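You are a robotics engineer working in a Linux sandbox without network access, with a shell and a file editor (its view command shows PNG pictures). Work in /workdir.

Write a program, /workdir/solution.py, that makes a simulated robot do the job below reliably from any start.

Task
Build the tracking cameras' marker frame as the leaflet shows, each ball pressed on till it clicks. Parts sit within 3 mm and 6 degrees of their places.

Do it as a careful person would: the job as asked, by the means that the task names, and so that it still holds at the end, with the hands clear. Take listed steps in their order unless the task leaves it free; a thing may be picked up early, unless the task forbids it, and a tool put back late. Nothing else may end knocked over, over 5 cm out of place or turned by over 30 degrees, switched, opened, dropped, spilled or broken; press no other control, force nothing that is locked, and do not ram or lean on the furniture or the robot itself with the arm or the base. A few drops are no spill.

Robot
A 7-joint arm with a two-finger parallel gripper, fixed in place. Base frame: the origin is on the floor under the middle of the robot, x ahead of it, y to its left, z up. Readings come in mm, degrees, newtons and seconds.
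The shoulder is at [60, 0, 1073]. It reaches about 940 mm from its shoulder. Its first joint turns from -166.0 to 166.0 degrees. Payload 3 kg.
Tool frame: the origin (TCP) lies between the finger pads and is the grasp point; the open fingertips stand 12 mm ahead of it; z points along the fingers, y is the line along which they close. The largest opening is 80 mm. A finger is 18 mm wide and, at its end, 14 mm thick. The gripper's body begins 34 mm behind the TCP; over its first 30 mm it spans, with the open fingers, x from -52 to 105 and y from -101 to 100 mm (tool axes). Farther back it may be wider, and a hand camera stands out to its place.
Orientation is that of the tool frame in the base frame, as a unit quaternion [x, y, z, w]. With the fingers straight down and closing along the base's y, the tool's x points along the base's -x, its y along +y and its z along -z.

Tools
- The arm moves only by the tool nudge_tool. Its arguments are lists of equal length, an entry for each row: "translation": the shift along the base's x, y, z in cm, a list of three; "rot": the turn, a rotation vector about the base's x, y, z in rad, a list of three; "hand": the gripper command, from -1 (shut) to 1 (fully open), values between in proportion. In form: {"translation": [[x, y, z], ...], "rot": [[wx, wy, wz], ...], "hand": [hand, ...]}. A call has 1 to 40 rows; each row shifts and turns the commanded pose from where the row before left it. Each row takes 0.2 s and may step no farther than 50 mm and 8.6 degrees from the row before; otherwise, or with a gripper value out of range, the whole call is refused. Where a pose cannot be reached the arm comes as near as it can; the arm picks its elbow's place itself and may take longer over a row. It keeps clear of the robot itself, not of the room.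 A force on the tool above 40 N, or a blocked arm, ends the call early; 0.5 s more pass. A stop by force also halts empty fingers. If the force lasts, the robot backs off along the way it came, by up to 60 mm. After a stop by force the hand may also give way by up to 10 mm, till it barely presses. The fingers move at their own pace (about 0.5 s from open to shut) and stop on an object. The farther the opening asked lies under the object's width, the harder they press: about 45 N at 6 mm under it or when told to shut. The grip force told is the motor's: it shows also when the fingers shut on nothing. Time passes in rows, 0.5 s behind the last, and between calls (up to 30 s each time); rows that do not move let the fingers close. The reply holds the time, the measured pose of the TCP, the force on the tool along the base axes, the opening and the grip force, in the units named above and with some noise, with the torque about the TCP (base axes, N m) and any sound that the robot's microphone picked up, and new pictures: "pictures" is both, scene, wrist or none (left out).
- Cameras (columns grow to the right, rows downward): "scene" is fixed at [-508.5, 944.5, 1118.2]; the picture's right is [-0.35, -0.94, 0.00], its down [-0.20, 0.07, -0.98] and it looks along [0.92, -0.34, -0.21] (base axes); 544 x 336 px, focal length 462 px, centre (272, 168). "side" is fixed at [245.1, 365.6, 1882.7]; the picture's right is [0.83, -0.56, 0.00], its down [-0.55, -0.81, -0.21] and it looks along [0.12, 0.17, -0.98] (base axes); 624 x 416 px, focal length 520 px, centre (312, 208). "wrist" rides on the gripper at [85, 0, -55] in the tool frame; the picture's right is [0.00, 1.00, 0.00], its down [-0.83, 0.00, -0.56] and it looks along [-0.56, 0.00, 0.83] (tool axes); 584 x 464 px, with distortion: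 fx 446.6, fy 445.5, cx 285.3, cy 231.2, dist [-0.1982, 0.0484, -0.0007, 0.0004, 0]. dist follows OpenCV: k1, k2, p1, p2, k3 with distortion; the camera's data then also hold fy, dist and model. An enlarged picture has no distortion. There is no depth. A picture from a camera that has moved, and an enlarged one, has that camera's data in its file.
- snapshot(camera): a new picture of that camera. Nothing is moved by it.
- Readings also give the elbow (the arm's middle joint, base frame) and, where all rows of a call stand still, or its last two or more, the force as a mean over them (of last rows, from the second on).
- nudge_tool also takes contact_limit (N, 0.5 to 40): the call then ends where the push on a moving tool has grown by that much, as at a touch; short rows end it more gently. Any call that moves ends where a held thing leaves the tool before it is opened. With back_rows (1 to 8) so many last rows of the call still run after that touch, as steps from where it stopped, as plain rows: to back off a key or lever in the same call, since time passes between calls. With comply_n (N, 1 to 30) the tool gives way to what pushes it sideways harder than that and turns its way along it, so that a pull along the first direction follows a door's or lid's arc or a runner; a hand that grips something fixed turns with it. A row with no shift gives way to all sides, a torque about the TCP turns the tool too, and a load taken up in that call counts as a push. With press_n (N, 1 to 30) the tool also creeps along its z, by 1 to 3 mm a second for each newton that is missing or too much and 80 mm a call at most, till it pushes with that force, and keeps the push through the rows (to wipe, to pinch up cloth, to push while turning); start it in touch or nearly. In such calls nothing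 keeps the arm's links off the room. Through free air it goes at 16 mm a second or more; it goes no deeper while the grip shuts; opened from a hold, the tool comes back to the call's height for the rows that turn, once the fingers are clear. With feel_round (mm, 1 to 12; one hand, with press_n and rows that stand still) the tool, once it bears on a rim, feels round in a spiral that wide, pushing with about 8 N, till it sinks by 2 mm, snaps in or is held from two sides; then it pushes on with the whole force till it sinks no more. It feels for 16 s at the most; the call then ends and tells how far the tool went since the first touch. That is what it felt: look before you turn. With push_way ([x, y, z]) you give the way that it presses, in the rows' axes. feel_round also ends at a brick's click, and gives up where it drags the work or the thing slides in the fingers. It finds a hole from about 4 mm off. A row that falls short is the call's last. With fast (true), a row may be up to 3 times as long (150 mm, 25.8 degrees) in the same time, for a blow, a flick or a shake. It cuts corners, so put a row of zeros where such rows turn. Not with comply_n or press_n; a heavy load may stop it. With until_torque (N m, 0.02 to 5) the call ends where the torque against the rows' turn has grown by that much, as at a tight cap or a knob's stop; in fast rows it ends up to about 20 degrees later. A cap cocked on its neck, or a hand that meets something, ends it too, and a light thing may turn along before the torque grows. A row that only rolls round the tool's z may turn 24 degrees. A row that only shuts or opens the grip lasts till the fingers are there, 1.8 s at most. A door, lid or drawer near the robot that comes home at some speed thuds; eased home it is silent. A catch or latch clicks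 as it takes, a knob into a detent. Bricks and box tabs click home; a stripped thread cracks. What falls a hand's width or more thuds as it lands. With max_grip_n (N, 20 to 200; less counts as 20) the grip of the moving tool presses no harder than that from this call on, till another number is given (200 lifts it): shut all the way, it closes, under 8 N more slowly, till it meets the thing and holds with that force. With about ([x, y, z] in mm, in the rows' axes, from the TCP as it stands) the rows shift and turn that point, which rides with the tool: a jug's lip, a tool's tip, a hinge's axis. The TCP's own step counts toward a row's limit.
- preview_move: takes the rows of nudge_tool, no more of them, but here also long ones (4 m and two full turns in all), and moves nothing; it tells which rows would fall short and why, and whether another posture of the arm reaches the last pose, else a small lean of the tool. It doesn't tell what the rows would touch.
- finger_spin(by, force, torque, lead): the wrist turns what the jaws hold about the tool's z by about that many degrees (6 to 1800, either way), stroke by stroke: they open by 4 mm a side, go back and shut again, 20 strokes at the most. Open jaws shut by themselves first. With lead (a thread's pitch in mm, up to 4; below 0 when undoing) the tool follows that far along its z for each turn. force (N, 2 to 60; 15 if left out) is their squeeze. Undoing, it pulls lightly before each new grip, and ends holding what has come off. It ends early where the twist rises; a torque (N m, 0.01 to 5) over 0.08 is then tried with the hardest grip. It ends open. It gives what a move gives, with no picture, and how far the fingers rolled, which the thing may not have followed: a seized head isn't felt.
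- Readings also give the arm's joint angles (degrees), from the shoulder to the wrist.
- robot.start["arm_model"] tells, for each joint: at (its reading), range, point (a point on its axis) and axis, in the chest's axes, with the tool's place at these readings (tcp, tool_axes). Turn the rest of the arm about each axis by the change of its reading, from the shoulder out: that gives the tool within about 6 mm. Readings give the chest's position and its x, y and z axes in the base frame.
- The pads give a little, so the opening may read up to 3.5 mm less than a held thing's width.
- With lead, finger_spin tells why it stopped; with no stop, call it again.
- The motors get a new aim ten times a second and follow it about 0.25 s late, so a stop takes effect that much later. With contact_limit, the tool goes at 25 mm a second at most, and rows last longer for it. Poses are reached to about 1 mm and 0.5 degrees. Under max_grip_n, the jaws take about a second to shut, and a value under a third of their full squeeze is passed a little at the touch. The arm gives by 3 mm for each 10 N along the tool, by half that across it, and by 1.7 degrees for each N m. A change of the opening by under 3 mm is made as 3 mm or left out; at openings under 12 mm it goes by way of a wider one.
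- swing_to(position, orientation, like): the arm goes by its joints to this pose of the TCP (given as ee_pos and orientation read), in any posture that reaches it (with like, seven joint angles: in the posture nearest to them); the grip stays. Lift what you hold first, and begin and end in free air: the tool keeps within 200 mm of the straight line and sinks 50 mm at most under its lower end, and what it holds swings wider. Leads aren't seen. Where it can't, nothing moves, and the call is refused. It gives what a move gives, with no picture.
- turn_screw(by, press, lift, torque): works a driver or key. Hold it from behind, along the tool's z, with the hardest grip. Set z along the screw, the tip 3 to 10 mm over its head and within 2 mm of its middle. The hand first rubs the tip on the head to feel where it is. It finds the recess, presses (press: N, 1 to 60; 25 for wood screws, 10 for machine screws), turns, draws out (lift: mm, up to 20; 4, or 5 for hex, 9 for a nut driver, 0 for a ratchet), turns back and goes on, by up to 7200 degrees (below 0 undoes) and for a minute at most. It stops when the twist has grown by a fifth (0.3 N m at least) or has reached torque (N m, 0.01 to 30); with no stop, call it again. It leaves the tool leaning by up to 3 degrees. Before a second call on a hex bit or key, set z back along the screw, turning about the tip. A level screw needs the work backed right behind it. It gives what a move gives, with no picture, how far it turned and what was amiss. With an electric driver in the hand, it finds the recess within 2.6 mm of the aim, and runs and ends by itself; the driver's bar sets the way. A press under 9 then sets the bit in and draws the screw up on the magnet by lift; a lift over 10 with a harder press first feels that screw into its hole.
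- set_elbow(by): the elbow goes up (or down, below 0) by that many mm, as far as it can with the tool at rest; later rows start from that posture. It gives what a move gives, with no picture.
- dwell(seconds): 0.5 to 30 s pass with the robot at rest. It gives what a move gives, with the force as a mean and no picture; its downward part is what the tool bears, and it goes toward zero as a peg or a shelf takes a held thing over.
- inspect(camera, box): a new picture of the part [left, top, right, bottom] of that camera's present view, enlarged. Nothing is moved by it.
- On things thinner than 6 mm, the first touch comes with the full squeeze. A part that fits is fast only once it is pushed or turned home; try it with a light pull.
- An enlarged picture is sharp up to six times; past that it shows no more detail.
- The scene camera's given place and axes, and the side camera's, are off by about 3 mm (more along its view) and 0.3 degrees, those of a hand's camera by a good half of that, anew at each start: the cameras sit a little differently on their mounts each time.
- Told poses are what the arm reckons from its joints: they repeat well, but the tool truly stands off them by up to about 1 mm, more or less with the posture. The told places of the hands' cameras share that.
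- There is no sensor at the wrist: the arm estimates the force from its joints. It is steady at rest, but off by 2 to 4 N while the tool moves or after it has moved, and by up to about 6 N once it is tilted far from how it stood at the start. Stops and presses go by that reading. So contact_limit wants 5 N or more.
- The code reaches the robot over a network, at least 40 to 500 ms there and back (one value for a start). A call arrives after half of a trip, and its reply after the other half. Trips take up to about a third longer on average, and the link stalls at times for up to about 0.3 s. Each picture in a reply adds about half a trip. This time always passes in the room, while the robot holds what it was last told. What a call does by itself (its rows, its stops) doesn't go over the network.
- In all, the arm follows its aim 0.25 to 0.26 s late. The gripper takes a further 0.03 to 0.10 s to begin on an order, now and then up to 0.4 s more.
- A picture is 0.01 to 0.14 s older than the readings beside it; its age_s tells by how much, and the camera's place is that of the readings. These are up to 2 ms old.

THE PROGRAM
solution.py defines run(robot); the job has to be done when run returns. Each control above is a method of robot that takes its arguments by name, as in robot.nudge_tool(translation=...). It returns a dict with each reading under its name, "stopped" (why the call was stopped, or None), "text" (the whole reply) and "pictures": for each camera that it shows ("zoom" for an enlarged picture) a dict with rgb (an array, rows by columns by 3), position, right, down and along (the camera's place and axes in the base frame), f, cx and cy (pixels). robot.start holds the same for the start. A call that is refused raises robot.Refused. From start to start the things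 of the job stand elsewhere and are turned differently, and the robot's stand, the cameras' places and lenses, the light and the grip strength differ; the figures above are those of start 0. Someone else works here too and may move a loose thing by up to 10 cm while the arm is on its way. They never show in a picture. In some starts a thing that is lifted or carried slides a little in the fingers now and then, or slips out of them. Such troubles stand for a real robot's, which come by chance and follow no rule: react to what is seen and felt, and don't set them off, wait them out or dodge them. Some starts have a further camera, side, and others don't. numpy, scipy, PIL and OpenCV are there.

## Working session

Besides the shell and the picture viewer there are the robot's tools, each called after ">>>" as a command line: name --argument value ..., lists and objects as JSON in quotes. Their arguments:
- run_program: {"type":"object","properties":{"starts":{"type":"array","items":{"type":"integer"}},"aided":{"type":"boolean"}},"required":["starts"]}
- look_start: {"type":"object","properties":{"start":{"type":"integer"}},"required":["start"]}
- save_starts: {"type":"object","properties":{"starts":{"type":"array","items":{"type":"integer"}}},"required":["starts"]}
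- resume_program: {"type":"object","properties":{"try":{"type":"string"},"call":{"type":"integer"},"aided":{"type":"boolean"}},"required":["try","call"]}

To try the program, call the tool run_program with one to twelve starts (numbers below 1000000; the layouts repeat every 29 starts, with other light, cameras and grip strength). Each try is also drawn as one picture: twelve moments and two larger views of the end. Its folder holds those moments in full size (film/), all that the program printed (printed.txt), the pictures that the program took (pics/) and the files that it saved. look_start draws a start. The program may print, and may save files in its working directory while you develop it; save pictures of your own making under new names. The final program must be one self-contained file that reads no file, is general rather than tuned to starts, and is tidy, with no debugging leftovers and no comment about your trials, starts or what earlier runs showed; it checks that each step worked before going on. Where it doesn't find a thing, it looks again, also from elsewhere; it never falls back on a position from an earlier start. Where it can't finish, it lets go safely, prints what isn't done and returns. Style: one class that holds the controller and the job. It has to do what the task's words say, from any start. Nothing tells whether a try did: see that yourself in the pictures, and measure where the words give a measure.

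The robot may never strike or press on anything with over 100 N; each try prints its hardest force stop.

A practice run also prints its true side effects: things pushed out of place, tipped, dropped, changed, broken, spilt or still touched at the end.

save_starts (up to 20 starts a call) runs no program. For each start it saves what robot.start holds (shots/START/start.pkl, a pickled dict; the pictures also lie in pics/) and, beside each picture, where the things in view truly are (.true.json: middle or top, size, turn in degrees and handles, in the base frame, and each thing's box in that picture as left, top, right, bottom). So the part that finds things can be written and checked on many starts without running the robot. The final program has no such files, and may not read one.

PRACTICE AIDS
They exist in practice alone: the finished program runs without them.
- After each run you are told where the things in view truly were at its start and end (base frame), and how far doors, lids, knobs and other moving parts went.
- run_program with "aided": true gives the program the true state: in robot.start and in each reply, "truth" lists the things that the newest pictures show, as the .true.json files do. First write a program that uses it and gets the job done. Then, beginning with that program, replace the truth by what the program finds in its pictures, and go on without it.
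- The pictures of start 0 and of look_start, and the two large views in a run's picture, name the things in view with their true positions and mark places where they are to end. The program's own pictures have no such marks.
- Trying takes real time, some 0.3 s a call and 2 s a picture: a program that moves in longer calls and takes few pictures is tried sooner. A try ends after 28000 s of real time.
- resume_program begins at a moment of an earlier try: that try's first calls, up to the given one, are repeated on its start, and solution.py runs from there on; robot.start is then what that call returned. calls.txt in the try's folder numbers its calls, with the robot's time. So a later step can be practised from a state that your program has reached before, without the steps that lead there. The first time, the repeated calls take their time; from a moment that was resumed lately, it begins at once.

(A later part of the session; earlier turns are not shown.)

```bash
cd /workdir; cat > ov.py <<'E'
import pickle,json,glob,os,sys
import numpy as np,cv2
for s in range(29):
    d=pickle.load(open(f'shots/{s}/start.pkl','rb'))
    th={}
    for f in glob.glob(f'shots/{s}/pics/*.true.json'):
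        for t in json.load(open(f))['things']:
            th[(t['name'],tuple(t['centre']))]=t
    print(s,d['ee_pos'],d['orientation'],list(d['pictures']),d['joint angles'],d['chest position'])
    for k,t in sorted(th.items()):
        print('    ',t['name'],t['centre'],t['size'],t['yaw'],t['tilt'],t['foot_top_z'])
E
python3 ov.py
```

```text
0 [-5.0, 461.8, 1086.7] [-0.001, 1.0, 0.0, 0.0] ['scene', 'wrist', 'side'] [49.5, -21.0, 44.7, 131.9, 16.3, 64.3, 85.0] [-0.0, 0.0, 1072.9]
     blue post [557.0, 450.0, 838.0] [17.0, 17.0, 117.0] -61.0 0 [780.0, 897.0]
     corner block [337.0, 597.0, 784.0] [80.0, 80.0, 20.0] -24.0 0 [774.0, 794.0]
     green arm [396.0, 721.0, 784.0] [126.0, 26.0, 20.0] -33.0 0 [774.0, 794.0]
     green post [530.0, 498.0, 823.0] [17.0, 17.0, 87.0] -61.0 0 [780.0, 867.0]
     marker ball [477.0, 469.0, 811.0] [25.0, 25.0, 30.0] -61.0 0 [796.0, 826.0]
     marker ball [504.0, 421.0, 811.0] [25.0, 25.0, 30.0] -61.0 0 [796.0, 826.0]
     marker ball [531.0, 373.0, 811.0] [25.0, 25.0, 30.0] -61.0 0 [796.0, 826.0]
     red arm [214.0, 697.0, 784.0] [166.0, 26.0, 20.0] -82.0 0 [774.0, 794.0]
     red post [641.0, 303.0, 805.0] [17.0, 17.0, 62.0] -98.0 0 [774.0, 836.0]
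1 [490.8, 164.6, 1038.9] [-0.001, 1.0, 0.0, 0.0] ['scene', 'wrist', 'side'] [20.8, -12.6, 0.1, 137.7, 0.0, 54.9, 20.8] [-0.0, -0.1, 1072.9]
     blue post [743.0, 334.0, 838.0] [17.0, 17.0, 117.0] -10.0 0 [780.0, 897.0]
     corner block [473.0, 378.0, 784.0] [80.0, 80.0, 20.0] 56.0 0 [774.0, 794.0]
     green arm [485.0, 516.0, 784.0] [126.0, 26.0, 20.0] -48.0 0 [774.0, 794.0]
     green post [689.0, 343.0, 823.0] [17.0, 17.0, 87.0] -10.0 0 [780.0, 867.0]
     marker ball [679.0, 284.0, 811.0] [25.0, 25.0, 30.0] -10.0 0 [796.0, 826.0]
     marker ball [733.0, 275.0, 811.0] [25.0, 25.0, 30.0] -10.0 0 [796.0, 826.0]
     marker ball [787.0, 265.0, 811.0] [25.0, 25.0, 30.0] -10.0 0 [796.0, 826.0]
     marker holder [738.0, 304.0, 788.0] [160.0, 110.0, 28.0] -10.0 0 [774.0, 802.0]
     red arm [279.0, 519.0, 784.0] [166.0, 26.0, 20.0] 147.0 0 [774.0, 794.0]
     red post [633.0, 116.0, 805.0] [17.0, 17.0, 62.0] 73.0 0 [774.0, 836.0]
2 [364.7, 326.8, 1022.9] [-0.001, 1.0, -0.001, 0.0] ['scene', 'wrist', 'side'] [45.6, -13.8, 1.4, 141.5, 0.4, 52.4, 46.6] [-0.2, 0.0, 1073.1]
     blue post [616.0, 266.0, 838.0] [17.0, 17.0, 117.0] -46.0 0 [780.0, 897.0]
     corner block [555.0, 484.0, 784.0] [80.0, 80.0, 20.0] -168.0 0 [774.0, 794.0]
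     green arm [353.0, 488.0, 784.0] [126.0, 26.0, 20.0] -67.0 0 [774.0, 794.0]
     green post [578.0, 305.0, 823.0] [17.0, 17.0, 87.0] -46.0 0 [780.0, 867.0]
     marker ball [535.0, 264.0, 811.0] [25.0, 25.0, 30.0] -46.0 0 [796.0, 826.0]
     marker ball [573.0, 224.0, 811.0] [25.0, 25.0, 30.0] -46.0 0 [796.0, 826.0]
     marker ball [612.0, 185.0, 811.0] [25.0, 25.0, 30.0] -46.0 0 [796.0, 826.0]
     marker holder [595.0, 245.0, 788.0] [160.0, 110.0, 28.0] -46.0 0 [774.0, 802.0]
     red arm [171.0, 705.0, 784.0] [166.0, 26.0, 20.0] 128.0 0 [774.0, 794.0]
     red post [713.0, 454.0, 805.0] [17.0, 17.0, 62.0] -137.0 0 [774.0, 836.0]
3 [310.5, 457.0, 1116.0] [-0.001, 1.0, 0.0, 0.0] ['scene', 'wrist', 'side'] [61.1, -6.3, 0.1, 119.2, 0.0, 67.2, 61.2] [0.1, -0.1, 1072.8]
     blue post [643.0, 315.0, 838.0] [17.0, 17.0, 117.0] -50.0 0 [780.0, 897.0]
     corner block [357.0, 695.0, 784.0] [80.0, 80.0, 20.0] -44.0 0 [774.0, 794.0]
     green arm [236.0, 744.0, 784.0] [126.0, 26.0, 20.0] -99.0 0 [774.0, 794.0]
     green post [608.0, 357.0, 823.0] [17.0, 17.0, 87.0] -50.0 0 [780.0, 867.0]
     marker ball [562.0, 318.0, 811.0] [25.0, 25.0, 30.0] -50.0 0 [796.0, 826.0]
     marker ball [597.0, 276.0, 811.0] [25.0, 25.0, 30.0] -50.0 0 [796.0, 826.0]
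     marker ball [633.0, 234.0, 811.0] [25.0, 25.0, 30.0] -50.0 0 [796.0, 826.0]
     red arm [461.0, 508.0, 784.0] [166.0, 26.0, 20.0] -87.0 0 [774.0, 794.0]
     red post [581.0, 486.0, 805.0] [17.0, 17.0, 62.0] 82.0 0 [774.0, 836.0]
4 [416.4, 349.7, 1090.5] [0.0, 1.0, 0.0, 0.0] ['scene', 'wrist', 'side'] [42.5, -9.1, 1.9, 126.1, 0.3, 63.0, 44.2] [0.0, -0.1, 1073.1]
     blue post [614.0, 390.0, 838.0] [17.0, 17.0, 117.0] -53.0 0 [780.0, 897.0]
     corner block [351.0, 668.0, 784.0] [80.0, 80.0, 20.0] -108.0 0 [774.0, 794.0]
     green arm [254.0, 828.0, 784.0] [126.0, 26.0, 20.0] 2.0 0 [774.0, 794.0]
     green post [580.0, 434.0, 823.0] [17.0, 17.0, 87.0] -53.0 0 [780.0, 867.0]
     marker ball [533.0, 398.0, 811.0] [25.0, 25.0, 30.0] -53.0 0 [796.0, 826.0]
     marker ball [566.0, 354.0, 811.0] [25.0, 25.0, 30.0] -53.0 0 [796.0, 826.0]
     marker ball [599.0, 310.0, 811.0] [25.0, 25.0, 30.0] -53.0 0 [796.0, 826.0]
     marker holder [590.0, 372.0, 788.0] [160.0, 110.0, 28.0] -53.0 0 [774.0, 802.0]
     red arm [176.0, 731.0, 784.0] [166.0, 26.0, 20.0] -26.0 0 [774.0, 794.0]
     red post [522.0, 526.0, 805.0] [17.0, 17.0, 62.0] 178.0 0 [774.0, 836.0]
5 [90.3, 472.1, 1073.1] [0.0, 1.0, 0.0, 0.0] ['scene', 'wrist', 'side'] [69.8, -13.2, 15.7, 132.5, 4.1, 60.4, 83.1] [0.1, -0.1, 1072.9]
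     blue post [535.0, 378.0, 838.0] [17.0, 17.0, 117.0] -42.0 0 [780.0, 897.0]
     corner block [360.0, 536.0, 784.0] [80.0, 80.0, 20.0] -178.0 0 [774.0, 794.0]
     green arm [277.0, 646.0, 784.0] [126.0, 26.0, 20.0] 72.0 0 [774.0, 794.0]
     green post [495.0, 415.0, 823.0] [17.0, 17.0, 87.0] -42.0 0 [780.0, 867.0]
     marker ball [454.0, 371.0, 811.0] [25.0, 25.0, 30.0] -42.0 0 [796.0, 826.0]
     marker ball [495.0, 334.0, 811.0] [25.0, 25.0, 30.0] -42.0 0 [796.0, 826.0]
     marker ball [535.0, 297.0, 811.0] [25.0, 25.0, 30.0] -42.0 0 [796.0, 826.0]
     red arm [174.0, 768.0, 784.0] [166.0, 26.0, 20.0] -152.0 0 [774.0, 794.0]
     red post [671.0, 239.0, 805.0] [17.0, 17.0, 62.0] -2.0 0 [774.0, 836.0]
6 [337.4, 348.3, 1082.9] [0.0, 1.0, 0.0, 0.0] ['scene', 'wrist', 'side'] [51.2, -18.1, 0.2, 136.3, 0.1, 61.8, 51.4] [-0.1, 0.2, 1072.9]
     blue post [785.0, 12.0, 838.0] [17.0, 17.0, 117.0] -73.0 0 [780.0, 897.0]
     corner block [753.0, 325.0, 784.0] [80.0, 80.0, 20.0] 95.0 0 [774.0, 794.0]
     green arm [894.0, 303.0, 784.0] [126.0, 26.0, 20.0] -73.0 0 [774.0, 794.0]
     green post [769.0, 65.0, 823.0] [17.0, 17.0, 87.0] -73.0 0 [780.0, 867.0]
     marker ball [712.0, 48.0, 811.0] [25.0, 25.0, 30.0] -73.0 0 [796.0, 826.0]
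     marker ball [728.0, -5.0, 811.0] [25.0, 25.0, 30.0] -73.0 0 [796.0, 826.0]
     marker ball [743.0, -57.0, 811.0] [25.0, 25.0, 30.0] -73.0 0 [796.0, 826.0]
     red arm [753.0, 530.0, 784.0] [166.0, 26.0, 20.0] -107.0 0 [774.0, 794.0]
     red post [851.0, 144.0, 805.0] [17.0, 17.0, 62.0] 56.0 0 [774.0, 836.0]
7 [428.8, 226.8, 1073.3] [0.0, 1.0, 0.0, 0.0] ['scene', 'wrist', 'side'] [29.3, -19.8, 2.2, 139.4, 0.9, 60.4, 30.9] [-0.0, -0.2, 1072.8]
     blue post [667.0, 379.0, 838.0] [17.0, 17.0, 117.0] -54.0 0 [780.0, 897.0]
     corner block [498.0, 511.0, 784.0] [80.0, 80.0, 20.0] 99.0 0 [774.0, 794.0]
     green arm [305.0, 820.0, 784.0] [126.0, 26.0, 20.0] -160.0 0 [774.0, 794.0]
     green post [635.0, 423.0, 823.0] [17.0, 17.0, 87.0] -54.0 0 [780.0, 867.0]
     marker ball [586.0, 388.0, 811.0] [25.0, 25.0, 30.0] -54.0 0 [796.0, 826.0]
     marker ball [618.0, 344.0, 811.0] [25.0, 25.0, 30.0] -54.0 0 [796.0, 826.0]
     marker ball [650.0, 299.0, 811.0] [25.0, 25.0, 30.0] -54.0 0 [796.0, 826.0]
     marker holder [643.0, 361.0, 788.0] [160.0, 110.0, 28.0] -54.0 0 [774.0, 802.0]
     red arm [188.0, 778.0, 784.0] [166.0, 26.0, 20.0] -58.0 0 [774.0, 794.0]
     red post [562.0, 578.0, 805.0] [17.0, 17.0, 62.0] 115.0 0 [774.0, 836.0]
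8 [481.8, 69.1, 1022.1] [0.0, 1.0, 0.0, 0.0] ['scene', 'wrist', 'side'] [8.9, -17.2, 0.3, 145.0, 0.1, 52.2, 9.1] [-0.2, -0.0, 1073.1]
     blue post [596.0, 337.0, 838.0] [17.0, 17.0, 117.0] -34.0 0 [780.0, 897.0]
     corner block [281.0, 527.0, 784.0] [80.0, 80.0, 20.0] -133.0 0 [774.0, 794.0]
     green arm [133.0, 760.0, 784.0] [126.0, 26.0, 20.0] -109.0 0 [774.0, 794.0]
     green post [551.0, 368.0, 823.0] [17.0, 17.0, 87.0] -34.0 0 [780.0, 867.0]
     marker ball [517.0, 318.0, 811.0] [25.0, 25.0, 30.0] -34.0 0 [796.0, 826.0]
     marker ball [563.0, 287.0, 811.0] [25.0, 25.0, 30.0] -34.0 0 [796.0, 826.0]
     marker ball [609.0, 257.0, 811.0] [25.0, 25.0, 30.0] -34.0 0 [796.0, 826.0]
     marker holder [580.0, 312.0, 788.0] [160.0, 110.0, 28.0] -34.0 0 [774.0, 802.0]
     red arm [289.0, 687.0, 784.0] [166.0, 26.0, 20.0] -45.0 0 [774.0, 794.0]
     red post [568.0, 509.0, 805.0] [17.0, 17.0, 62.0] -105.0 0 [774.0, 836.0]
9 [342.0, 443.4, 1057.9] [0.0, 1.0, 0.0, 0.0] ['scene', 'wrist', 'side'] [57.4, -3.0, 0.1, 124.1, 0.0, 58.8, 57.6] [0.1, -0.2, 1073.0]
     blue post [772.0, 423.0, 838.0] [17.0, 17.0, 117.0] -48.0 0 [780.0, 897.0]
     corner block [523.0, 517.0, 784.0] [80.0, 80.0, 20.0] -109.0 0 [774.0, 794.0]
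     green arm [249.0, 695.0, 784.0] [126.0, 26.0, 20.0] -174.0 0 [774.0, 794.0]
     green post [736.0, 464.0, 823.0] [17.0, 17.0, 87.0] -48.0 0 [780.0, 867.0]
     marker ball [691.0, 424.0, 811.0] [25.0, 25.0, 30.0] -48.0 0 [796.0, 826.0]
     marker ball [728.0, 383.0, 811.0] [25.0, 25.0, 30.0] -48.0 0 [796.0, 826.0]
     marker ball [765.0, 342.0, 811.0] [25.0, 25.0, 30.0] -48.0 0 [796.0, 826.0]
     red arm [420.0, 622.0, 784.0] [166.0, 26.0, 20.0] -96.0 0 [774.0, 794.0]
     red post [672.0, 239.0, 805.0] [17.0, 17.0, 62.0] 5.0 0 [774.0, 836.0]
10 [373.5, -137.9, 1108.3] [0.0, 1.0, 0.0, 0.0] ['scene', 'wrist', 'side'] [-22.2, -38.9, -1.3, 149.1, -0.9, 69.8, -22.9] [0.1, -0.2, 1073.0]
     blue post [582.0, -207.0, 838.0] [17.0, 17.0, 117.0] -99.0 0 [780.0, 897.0]
     corner block [567.0, 37.0, 784.0] [80.0, 80.0, 20.0] 56.0 0 [774.0, 794.0]
     green arm [595.0, 275.0, 784.0] [126.0, 26.0, 20.0] 38.0 0 [774.0, 794.0]
     green post [590.0, -152.0, 823.0] [17.0, 17.0, 87.0] -99.0 0 [780.0, 867.0]
     marker ball [514.0, -252.0, 811.0] [25.0, 25.0, 30.0] -99.0 0 [796.0, 826.0]
     marker ball [522.0, -198.0, 811.0] [25.0, 25.0, 30.0] -99.0 0 [796.0, 826.0]
     marker ball [531.0, -143.0, 811.0] [25.0, 25.0, 30.0] -99.0 0 [796.0, 826.0]
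     marker holder [552.0, -202.0, 788.0] [160.0, 110.0, 28.0] -99.0 0 [774.0, 802.0]
     red arm [569.0, 461.0, 784.0] [166.0, 26.0, 20.0] -163.0 0 [774.0, 794.0]
     red post [826.0, -70.0, 805.0] [17.0, 17.0, 62.0] 169.0 0 [774.0, 836.0]
11 [161.0, 377.5, 1051.1] [-0.001, 1.0, 0.0, -0.001] ['scene', 'wrist', 'side'] [72.7, -26.4, 2.2, 148.5, 1.2, 57.8, 73.9] [-0.1, 0.1, 1073.2]
     blue post [602.0, 524.0, 838.0] [17.0, 17.0, 117.0] -6.0 0 [780.0, 897.0]
     corner block [394.0, 522.0, 784.0] [80.0, 80.0, 20.0] 57.0 0 [774.0, 794.0]
     green arm [240.0, 645.0, 784.0] [126.0, 26.0, 20.0] 94.0 0 [774.0, 794.0]
     green post [548.0, 530.0, 823.0] [17.0, 17.0, 87.0] -6.0 0 [780.0, 867.0]
     marker ball [541.0, 470.0, 811.0] [25.0, 25.0, 30.0] -6.0 0 [796.0, 826.0]
     marker ball [596.0, 464.0, 811.0] [25.0, 25.0, 30.0] -6.0 0 [796.0, 826.0]
     marker ball [651.0, 458.0, 811.0] [25.0, 25.0, 30.0] -6.0 0 [796.0, 826.0]
     red arm [138.0, 794.0, 784.0] [166.0, 26.0, 20.0] 95.0 0 [774.0, 794.0]
     red post [612.0, 293.0, 805.0] [17.0, 17.0, 62.0] -170.0 0 [774.0, 836.0]
12 [72.9, 483.7, 1119.0] [0.0, 1.0, 0.0, 0.0] ['scene', 'wrist', 'side'] [64.5, -14.0, 22.2, 125.8, 5.7, 67.3, 83.9] [-0.0, 0.0, 1072.9]
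     blue post [737.0, 388.0, 838.0] [17.0, 17.0, 117.0] -64.0 0 [780.0, 897.0]
     corner block [500.0, 427.0, 784.0] [80.0, 80.0, 20.0] -162.0 0 [774.0, 794.0]
     green arm [253.0, 754.0, 784.0] [126.0, 26.0, 20.0] 91.0 0 [774.0, 794.0]
     green post [713.0, 438.0, 823.0] [17.0, 17.0, 87.0] -64.0 0 [780.0, 867.0]
     marker ball [659.0, 411.0, 811.0] [25.0, 25.0, 30.0] -64.0 0 [796.0, 826.0]
     marker ball [683.0, 362.0, 811.0] [25.0, 25.0, 30.0] -64.0 0 [796.0, 826.0]
     marker ball [708.0, 312.0, 811.0] [25.0, 25.0, 30.0] -64.0 0 [796.0, 826.0]
     red arm [356.0, 613.0, 784.0] [166.0, 26.0, 20.0] -128.0 0 [774.0, 794.0]
     red post [479.0, 608.0, 805.0] [17.0, 17.0, 62.0] -117.0 0 [774.0, 836.0]
13 [229.6, 472.4, 1061.8] [0.0, 1.0, 0.0, 0.0] ['scene', 'wrist', 'side'] [68.6, -7.1, 1.6, 128.2, 0.2, 58.9, 70.1] [0.1, 0.0, 1073.0]
     blue post [671.0, 347.0, 838.0] [17.0, 17.0, 117.0] -46.0 0 [780.0, 897.0]
     corner block [501.0, 402.0, 784.0] [80.0, 80.0, 20.0] 86.0 0 [774.0, 794.0]
     green arm [407.0, 574.0, 784.0] [126.0, 26.0, 20.0] -11.0 0 [774.0, 794.0]
     green post [633.0, 387.0, 823.0] [17.0, 17.0, 87.0] -46.0 0 [780.0, 867.0]
     leaflet [418.0, 829.0, 907.0] [420.0, 193.0, 265.0] -41.0 0 [774.0, 1039.0]
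     marker ball [589.0, 345.0, 811.0] [25.0, 25.0, 30.0] -46.0 0 [796.0, 826.0]
     marker ball [627.0, 306.0, 811.0] [25.0, 25.0, 30.0] -46.0 0 [796.0, 826.0]
     marker ball [666.0, 266.0, 811.0] [25.0, 25.0, 30.0] -46.0 0 [796.0, 826.0]
     red arm [236.0, 609.0, 784.0] [166.0, 26.0, 20.0] -58.0 0 [774.0, 794.0]
     red post [616.0, 188.0, 805.0] [17.0, 17.0, 62.0] 66.0 0 [774.0, 836.0]
14 [-43.5, 392.5, 1122.5] [0.0, 1.0, 0.0, 0.0] ['scene', 'wrist', 'side'] [72.8, -30.8, 27.6, 137.8, 14.5, 70.5, 92.1] [-0.0, 0.0, 1073.1]
     blue post [531.0, 466.0, 838.0] [17.0, 17.0, 117.0] -27.0 0 [780.0, 897.0]
     corner block [366.0, 633.0, 784.0] [80.0, 80.0, 20.0] -70.0 0 [774.0, 794.0]
     green arm [391.0, 771.0, 784.0] [126.0, 26.0, 20.0] -43.0 0 [774.0, 794.0]
     green post [482.0, 492.0, 823.0] [17.0, 17.0, 87.0] -27.0 0 [780.0, 867.0]
     marker ball [455.0, 438.0, 811.0] [25.0, 25.0, 30.0] -27.0 0 [796.0, 826.0]
     marker ball [503.0, 413.0, 811.0] [25.0, 25.0, 30.0] -27.0 0 [796.0, 826.0]
     marker ball [552.0, 388.0, 811.0] [25.0, 25.0, 30.0] -27.0 0 [796.0, 826.0]
     red arm [112.0, 780.0, 784.0] [166.0, 26.0, 20.0] -30.0 0 [774.0, 794.0]
     red post [621.0, 514.0, 805.0] [17.0, 17.0, 62.0] -129.0 0 [774.0, 836.0]
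15 [480.6, 237.1, 1105.8] [0.0, 1.0, 0.0, 0.0] ['scene', 'wrist', 'side'] [28.8, -12.6, 0.6, 127.4, 0.1, 65.2, 29.3] [0.1, -0.1, 1073.1]
     blue post [501.0, 463.0, 838.0] [17.0, 17.0, 117.0] -28.0 0 [780.0, 897.0]
     corner block [391.0, 605.0, 784.0] [80.0, 80.0, 20.0] 20.0 0 [774.0, 794.0]
     green arm [215.0, 572.0, 784.0] [126.0, 26.0, 20.0] -70.0 0 [774.0, 794.0]
     green post [453.0, 489.0, 823.0] [17.0, 17.0, 87.0] -28.0 0 [780.0, 867.0]
     marker ball [425.0, 436.0, 811.0] [25.0, 25.0, 30.0] -28.0 0 [796.0, 826.0]
     marker ball [473.0, 410.0, 811.0] [25.0, 25.0, 30.0] -28.0 0 [796.0, 826.0]
     marker ball [522.0, 385.0, 811.0] [25.0, 25.0, 30.0] -28.0 0 [796.0, 826.0]
     marker holder [487.0, 437.0, 788.0] [160.0, 110.0, 28.0] -28.0 0 [774.0, 802.0]
     red arm [111.0, 745.0, 784.0] [166.0, 26.0, 20.0] 149.0 0 [774.0, 794.0]
     red post [313.0, 568.0, 805.0] [17.0, 17.0, 62.0] 83.0 0 [774.0, 836.0]
16 [345.6, 439.8, 1094.6] [0.0, 1.0, -0.001, 0.0] ['scene', 'wrist', 'side'] [56.9, -4.9, 0.1, 120.7, 0.0, 64.2, 57.0] [-0.0, 0.1, 1073.1]
     blue post [539.0, 498.0, 838.0] [17.0, 17.0, 117.0] 7.0 0 [780.0, 897.0]
     charging plug [313.0, 728.0, 778.0] [35.0, 16.0, 8.0] -174.0 1 [774.0, 782.0]
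     corner block [413.0, 653.0, 784.0] [80.0, 80.0, 20.0] 134.0 0 [774.0, 794.0]
     green arm [99.0, 627.0, 784.0] [126.0, 26.0, 20.0] -1.0 0 [774.0, 794.0]
     green post [484.0, 492.0, 823.0] [17.0, 17.0, 87.0] 7.0 0 [780.0, 867.0]
     marker ball [491.0, 432.0, 811.0] [25.0, 25.0, 30.0] 7.0 0 [796.0, 826.0]
     marker ball [546.0, 439.0, 811.0] [25.0, 25.0, 30.0] 7.0 0 [796.0, 826.0]
     marker ball [601.0, 445.0, 811.0] [25.0, 25.0, 30.0] 7.0 0 [796.0, 826.0]
     marker holder [542.0, 469.0, 788.0] [160.0, 110.0, 28.0] 7.0 0 [774.0, 802.0]
     red arm [50.0, 430.0, 784.0] [166.0, 26.0, 20.0] 7.0 0 [774.0, 794.0]
     red post [615.0, 624.0, 805.0] [17.0, 17.0, 62.0] -107.0 0 [774.0, 836.0]
17 [75.0, 455.4, 1112.6] [0.0, 1.0, 0.0, 0.0] ['scene', 'wrist', 'side'] [64.6, -19.0, 21.5, 131.3, 7.5, 66.6, 82.0] [-0.0, -0.0, 1073.2]
     blue post [659.0, 258.0, 838.0] [17.0, 17.0, 117.0] -59.0 0 [780.0, 897.0]
     corner block [485.0, 531.0, 784.0] [80.0, 80.0, 20.0] -81.0 0 [774.0, 794.0]
     green arm [410.0, 646.0, 784.0] [126.0, 26.0, 20.0] 141.0 0 [774.0, 794.0]
     green post [630.0, 305.0, 823.0] [17.0, 17.0, 87.0] -59.0 0 [780.0, 867.0]
     marker ball [579.0, 275.0, 811.0] [25.0, 25.0, 30.0] -59.0 0 [796.0, 826.0]
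     marker ball [607.0, 227.0, 811.0] [25.0, 25.0, 30.0] -59.0 0 [796.0, 826.0]
     marker ball [635.0, 180.0, 811.0] [25.0, 25.0, 30.0] -59.0 0 [796.0, 826.0]
     red arm [191.0, 707.0, 784.0] [166.0, 26.0, 20.0] -169.0 0 [774.0, 794.0]
     red post [609.0, 566.0, 805.0] [17.0, 17.0, 62.0] -47.0 0 [774.0, 836.0]
18 [265.9, 373.8, 1019.8] [0.0, 1.0, 0.0, 0.0] ['scene', 'wrist', 'side'] [60.8, -17.1, 0.3, 145.3, 0.1, 51.8, 61.1] [0.0, -0.1, 1073.0]
     blue post [580.0, 448.0, 838.0] [17.0, 17.0, 117.0] -50.0 0 [780.0, 897.0]
     charging plug [524.0, 647.0, 778.0] [35.0, 16.0, 8.0] 141.0 1 [774.0, 782.0]
     corner block [419.0, 571.0, 784.0] [80.0, 80.0, 20.0] 119.0 0 [774.0, 794.0]
     green arm [261.0, 626.0, 784.0] [126.0, 26.0, 20.0] -42.0 0 [774.0, 794.0]
     green post [545.0, 491.0, 823.0] [17.0, 17.0, 87.0] -50.0 0 [780.0, 867.0]
     marker ball [499.0, 452.0, 811.0] [25.0, 25.0, 30.0] -50.0 0 [796.0, 826.0]
     marker ball [534.0, 410.0, 811.0] [25.0, 25.0, 30.0] -50.0 0 [796.0, 826.0]
     marker ball [570.0, 368.0, 811.0] [25.0, 25.0, 30.0] -50.0 0 [796.0, 826.0]
     marker holder [557.0, 429.0, 788.0] [160.0, 110.0, 28.0] -50.0 0 [774.0, 802.0]
     red arm [309.0, 726.0, 784.0] [166.0, 26.0, 20.0] -67.0 0 [774.0, 794.0]
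     red post [429.0, 313.0, 805.0] [17.0, 17.0, 62.0] -120.0 0 [774.0, 836.0]
19 [342.0, 158.0, 1086.4] [0.0, 1.0, 0.0, 0.0] ['scene', 'wrist', 'side'] [27.3, -42.3, 1.8, 154.5, 1.3, 67.8, 28.1] [0.0, -0.3, 1073.0]
     blue post [651.0, 389.0, 838.0] [17.0, 17.0, 117.0] -22.0 0 [780.0, 897.0]
     corner block [247.0, 740.0, 784.0] [80.0, 80.0, 20.0] 79.0 0 [774.0, 794.0]
     green arm [350.0, 631.0, 784.0] [126.0, 26.0, 20.0] 25.0 0 [774.0, 794.0]
     green post [600.0, 409.0, 823.0] [17.0, 17.0, 87.0] -22.0 0 [780.0, 867.0]
     marker ball [578.0, 353.0, 811.0] [25.0, 25.0, 30.0] -22.0 0 [796.0, 826.0]
     marker ball [629.0, 333.0, 811.0] [25.0, 25.0, 30.0] -22.0 0 [796.0, 826.0]
     marker ball [680.0, 312.0, 811.0] [25.0, 25.0, 30.0] -22.0 0 [796.0, 826.0]
     red arm [419.0, 541.0, 784.0] [166.0, 26.0, 20.0] 36.0 0 [774.0, 794.0]
     red post [606.0, 614.0, 805.0] [17.0, 17.0, 62.0] 110.0 0 [774.0, 836.0]
20 [208.9, 472.0, 1017.8] [0.0, 1.0, 0.0, 0.0] ['scene', 'wrist', 'side'] [72.4, -5.3, 0.1, 133.2, 0.0, 52.1, 72.5] [0.0, 0.1, 1072.9]
     blue post [634.0, 454.0, 838.0] [17.0, 17.0, 117.0] -22.0 0 [780.0, 897.0]
     corner block [343.0, 591.0, 784.0] [80.0, 80.0, 20.0] 52.0 0 [774.0, 794.0]
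     green arm [276.0, 777.0, 784.0] [126.0, 26.0, 20.0] 126.0 0 [774.0, 794.0]
     green post [583.0, 475.0, 823.0] [17.0, 17.0, 87.0] -22.0 0 [780.0, 867.0]
     marker ball [561.0, 419.0, 811.0] [25.0, 25.0, 30.0] -22.0 0 [796.0, 826.0]
     marker ball [612.0, 399.0, 811.0] [25.0, 25.0, 30.0] -22.0 0 [796.0, 826.0]
     marker ball [663.0, 378.0, 811.0] [25.0, 25.0, 30.0] -22.0 0 [796.0, 826.0]
     red arm [104.0, 724.0, 784.0] [166.0, 26.0, 20.0] 104.0 0 [774.0, 794.0]
     red post [455.0, 624.0, 805.0] [17.0, 17.0, 62.0] 180.0 0 [774.0, 836.0]
21 [120.5, 544.2, 1047.9] [0.0, 1.0, 0.0, 0.0] ['scene', 'wrist', 'side'] [83.7, 1.3, -0.1, 120.4, 0.0, 58.3, 83.7] [-0.0, 0.1, 1072.9]
     blue post [657.0, 323.0, 838.0] [17.0, 17.0, 117.0] -53.0 0 [780.0, 897.0]
     corner block [377.0, 353.0, 784.0] [80.0, 80.0, 20.0] -103.0 0 [774.0, 794.0]
     green arm [288.0, 569.0, 784.0] [126.0, 26.0, 20.0] -163.0 0 [774.0, 794.0]
     green post [624.0, 367.0, 823.0] [17.0, 17.0, 87.0] -53.0 0 [780.0, 867.0]
     leaflet [354.0, 860.0, 907.0] [420.0, 193.0, 265.0] -56.0 0 [774.0, 1039.0]
     marker ball [576.0, 331.0, 811.0] [25.0, 25.0, 30.0] -53.0 0 [796.0, 826.0]
     marker ball [609.0, 287.0, 811.0] [25.0, 25.0, 30.0] -53.0 0 [796.0, 826.0]
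     marker ball [642.0, 243.0, 811.0] [25.0, 25.0, 30.0] -53.0 0 [796.0, 826.0]
     red arm [91.0, 702.0, 784.0] [166.0, 26.0, 20.0] 96.0 0 [774.0, 794.0]
     red post [465.0, 405.0, 805.0] [17.0, 17.0, 62.0] 30.0 0 [774.0, 836.0]
22 [198.3, 388.0, 1090.5] [-0.001, 1.0, 0.0, 0.0] ['scene', 'wrist', 'side'] [68.4, -24.6, 1.8, 141.0, 0.8, 63.6, 69.6] [-0.0, -0.1, 1072.9]
     blue post [581.0, 354.0, 838.0] [17.0, 17.0, 117.0] -67.0 0 [780.0, 897.0]
     corner block [383.0, 493.0, 784.0] [80.0, 80.0, 20.0] -177.0 0 [774.0, 794.0]
     green arm [290.0, 762.0, 784.0] [126.0, 26.0, 20.0] 134.0 0 [774.0, 794.0]
     green post [560.0, 405.0, 823.0] [17.0, 17.0, 87.0] -67.0 0 [780.0, 867.0]
     marker ball [505.0, 381.0, 811.0] [25.0, 25.0, 30.0] -67.0 0 [796.0, 826.0]
     marker ball [526.0, 331.0, 811.0] [25.0, 25.0, 30.0] -67.0 0 [796.0, 826.0]
     marker ball [548.0, 280.0, 811.0] [25.0, 25.0, 30.0] -67.0 0 [796.0, 826.0]
     red arm [211.0, 663.0, 784.0] [166.0, 26.0, 20.0] -42.0 0 [774.0, 794.0]
     red post [638.0, 198.0, 805.0] [17.0, 17.0, 62.0] 148.0 0 [774.0, 836.0]
23 [194.1, 405.1, 1039.3] [0.0, 1.0, 0.0, 0.0] ['scene', 'wrist', 'side'] [70.3, -18.7, 1.3, 143.7, 0.5, 55.1, 71.2] [0.0, 0.2, 1072.9]
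     blue post [795.0, 314.0, 838.0] [17.0, 17.0, 117.0] -43.0 0 [780.0, 897.0]
     corner block [606.0, 431.0, 784.0] [80.0, 80.0, 20.0] 98.0 0 [774.0, 794.0]
     green arm [324.0, 700.0, 784.0] [126.0, 26.0, 20.0] -29.0 0 [774.0, 794.0]
     green post [755.0, 351.0, 823.0] [17.0, 17.0, 87.0] -43.0 0 [780.0, 867.0]
     marker ball [714.0, 308.0, 811.0] [25.0, 25.0, 30.0] -43.0 0 [796.0, 826.0]
     marker ball [754.0, 270.0, 811.0] [25.0, 25.0, 30.0] -43.0 0 [796.0, 826.0]
     marker ball [794.0, 232.0, 811.0] [25.0, 25.0, 30.0] -43.0 0 [796.0, 826.0]
     red arm [251.0, 639.0, 784.0] [166.0, 26.0, 20.0] 112.0 0 [774.0, 794.0]
     red post [635.0, 247.0, 805.0] [17.0, 17.0, 62.0] 73.0 0 [774.0, 836.0]
24 [145.3, 447.9, 1086.2] [0.001, 1.0, 0.002, -0.002] ['scene', 'wrist', 'side'] [74.9, -16.5, 4.0, 134.4, 1.5, 62.0, 78.2] [-0.1, -0.0, 1073.2]
     blue post [661.0, 306.0, 838.0] [17.0, 17.0, 117.0] -40.0 0 [780.0, 897.0]
     corner block [346.0, 497.0, 784.0] [80.0, 80.0, 20.0] -130.0 0 [774.0, 794.0]
     green arm [296.0, 723.0, 784.0] [126.0, 26.0, 20.0] 121.0 0 [774.0, 794.0]
     green post [619.0, 341.0, 823.0] [17.0, 17.0, 87.0] -40.0 0 [780.0, 867.0]
     marker ball [581.0, 296.0, 811.0] [25.0, 25.0, 30.0] -40.0 0 [796.0, 826.0]
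     marker ball [623.0, 260.0, 811.0] [25.0, 25.0, 30.0] -40.0 0 [796.0, 826.0]
     marker ball [665.0, 224.0, 811.0] [25.0, 25.0, 30.0] -40.0 0 [796.0, 826.0]
     red arm [404.0, 571.0, 784.0] [166.0, 26.0, 20.0] -38.0 0 [774.0, 794.0]
     red post [586.0, 437.0, 805.0] [17.0, 17.0, 62.0] 32.0 0 [774.0, 836.0]
25 [177.1, 329.7, 1066.9] [0.001, 1.0, -0.001, -0.001] ['scene', 'wrist', 'side'] [69.2, -35.5, 1.1, 153.0, 0.8, 62.6, 69.8] [0.1, -0.0, 1073.1]
     blue post [722.0, 310.0, 838.0] [17.0, 17.0, 117.0] -49.0 0 [780.0, 897.0]
     corner block [586.0, 493.0, 784.0] [80.0, 80.0, 20.0] -178.0 0 [774.0, 794.0]
     green arm [436.0, 536.0, 784.0] [126.0, 26.0, 20.0] -121.0 0 [774.0, 794.0]
     green post [685.0, 352.0, 823.0] [17.0, 17.0, 87.0] -49.0 0 [780.0, 867.0]
     marker ball [640.0, 313.0, 811.0] [25.0, 25.0, 30.0] -49.0 0 [796.0, 826.0]
     marker ball [676.0, 271.0, 811.0] [25.0, 25.0, 30.0] -49.0 0 [796.0, 826.0]
     marker ball [712.0, 230.0, 811.0] [25.0, 25.0, 30.0] -49.0 0 [796.0, 826.0]
     red arm [351.0, 645.0, 784.0] [166.0, 26.0, 20.0] 112.0 0 [774.0, 794.0]
     red post [800.0, 318.0, 805.0] [17.0, 17.0, 62.0] -56.0 0 [774.0, 836.0]
26 [414.7, 15.6, 1065.6] [-0.001, 1.0, 0.0, -0.001] ['scene', 'wrist', 'side'] [2.1, -34.4, 0.4, 152.4, 0.2, 62.0, 2.3] [-0.1, -0.0, 1073.0]
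     blue post [749.0, 406.0, 838.0] [17.0, 17.0, 117.0] -20.0 0 [780.0, 897.0]
     corner block [509.0, 589.0, 784.0] [80.0, 80.0, 20.0] 11.0 0 [774.0, 794.0]
     green arm [351.0, 754.0, 784.0] [126.0, 26.0, 20.0] -27.0 0 [774.0, 794.0]
     green post [698.0, 425.0, 823.0] [17.0, 17.0, 87.0] -20.0 0 [780.0, 867.0]
     marker ball [677.0, 368.0, 811.0] [25.0, 25.0, 30.0] -20.0 0 [796.0, 826.0]
     marker ball [729.0, 350.0, 811.0] [25.0, 25.0, 30.0] -20.0 0 [796.0, 826.0]
     marker ball [781.0, 331.0, 811.0] [25.0, 25.0, 30.0] -20.0 0 [796.0, 826.0]
     red arm [291.0, 589.0, 784.0] [166.0, 26.0, 20.0] -33.0 0 [774.0, 794.0]
     red post [536.0, 423.0, 805.0] [17.0, 17.0, 62.0] 155.0 0 [774.0, 836.0]
27 [356.1, 432.1, 1063.9] [0.0, 1.0, 0.0, 0.0] ['scene', 'wrist', 'side'] [55.2, -3.6, 0.4, 123.9, 0.0, 59.7, 55.6] [-0.1, 0.1, 1073.0]
     blue post [599.0, 405.0, 838.0] [17.0, 17.0, 117.0] -72.0 0 [780.0, 897.0]
     corner block [450.0, 555.0, 784.0] [80.0, 80.0, 20.0] -62.0 0 [774.0, 794.0]
     green arm [370.0, 683.0, 784.0] [126.0, 26.0, 20.0] 17.0 0 [774.0, 794.0]
     green post [583.0, 458.0, 823.0] [17.0, 17.0, 87.0] -72.0 0 [780.0, 867.0]
     marker ball [526.0, 440.0, 811.0] [25.0, 25.0, 30.0] -72.0 0 [796.0, 826.0]
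     marker ball [542.0, 387.0, 811.0] [25.0, 25.0, 30.0] -72.0 0 [796.0, 826.0]
     marker ball [559.0, 335.0, 811.0] [25.0, 25.0, 30.0] -72.0 0 [796.0, 826.0]
     marker holder [571.0, 396.0, 788.0] [160.0, 110.0, 28.0] -72.0 0 [774.0, 802.0]
     red arm [200.0, 765.0, 784.0] [166.0, 26.0, 20.0] 9.0 0 [774.0, 794.0]
     red post [722.0, 340.0, 805.0] [17.0, 17.0, 62.0] 50.0 0 [774.0, 836.0]
28 [367.6, 295.0, 1088.0] [-0.001, 1.0, 0.0, 0.0] ['scene', 'wrist', 'side'] [42.7, -21.9, 1.0, 139.0, 0.4, 62.9, 43.4] [-0.0, 0.1, 1073.0]
     blue post [589.0, 268.0, 838.0] [17.0, 17.0, 117.0] -60.0 0 [780.0, 897.0]
     corner block [295.0, 480.0, 784.0] [80.0, 80.0, 20.0] -34.0 0 [774.0, 794.0]
     green arm [289.0, 641.0, 784.0] [126.0, 26.0, 20.0] 143.0 0 [774.0, 794.0]
     green post [562.0, 316.0, 823.0] [17.0, 17.0, 87.0] -60.0 0 [780.0, 867.0]
     marker ball [509.0, 286.0, 811.0] [25.0, 25.0, 30.0] -60.0 0 [796.0, 826.0]
     marker ball [537.0, 238.0, 811.0] [25.0, 25.0, 30.0] -60.0 0 [796.0, 826.0]
     marker ball [564.0, 191.0, 811.0] [25.0, 25.0, 30.0] -60.0 0 [796.0, 826.0]
     marker holder [563.0, 253.0, 788.0] [160.0, 110.0, 28.0] -60.0 0 [774.0, 802.0]
     red arm [130.0, 715.0, 784.0] [166.0, 26.0, 20.0] -178.0 0 [774.0, 794.0]
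     red post [485.0, 513.0, 805.0] [17.0, 17.0, 62.0] -112.0 0 [774.0, 836.0]
```

```bash
cd /workdir; mkdir -p tmp; cat > mont.py <<'E'
import sys,cv2,numpy as np
def mont(files,out,cols=3,scale=1.0):
    ims=[cv2.imread(f) if isinstance(f,str) else f for f in files]
    ims=[cv2.resize(i,None,fx=scale,fy=scale,interpolation=cv2.INTER_AREA if scale<1 else cv2.INTER_CUBIC) for i in ims]
    h=max(i.shape[0] for i in ims);w=max(i.shape[1] for i in ims)
    rows=(len(ims)+cols-1)//cols
    M=np.zeros((rows*h,cols*w,3),np.uint8)
    for k,i in enumerate(ims):
        r,c=divmod(k,cols);M[r*h:r*h+i.shape[0],c*w:c*w+i.shape[1]]=i
        if isinstance(files[k],str):
            cv2.putText(M,'/'.join(files[k].split('/')[-3:]),(c*w+3,r*h+12),0,0.4,(0,255,255),1)
    cv2.imwrite(out,M)
if __name__=='__main__':
    mont(sys.argv[4:],sys.argv[1],int(sys.argv[2]),float(sys.argv[3]))
E
python3 mont.py tmp/a.png 3 1 shots/{1,2,3,6,10,13,16,21,24}/pics/000_side.png
python3 mont.py tmp/b.png 3 1 shots/{1,2,3,6,10,13,16,21,24}/pics/000_scene.png
python3 mont.py tmp/c.png 3 1 shots/{1,2,3,6,10,13,16,21,24}/pics/000_wrist.png
```

```text
(no output)
```

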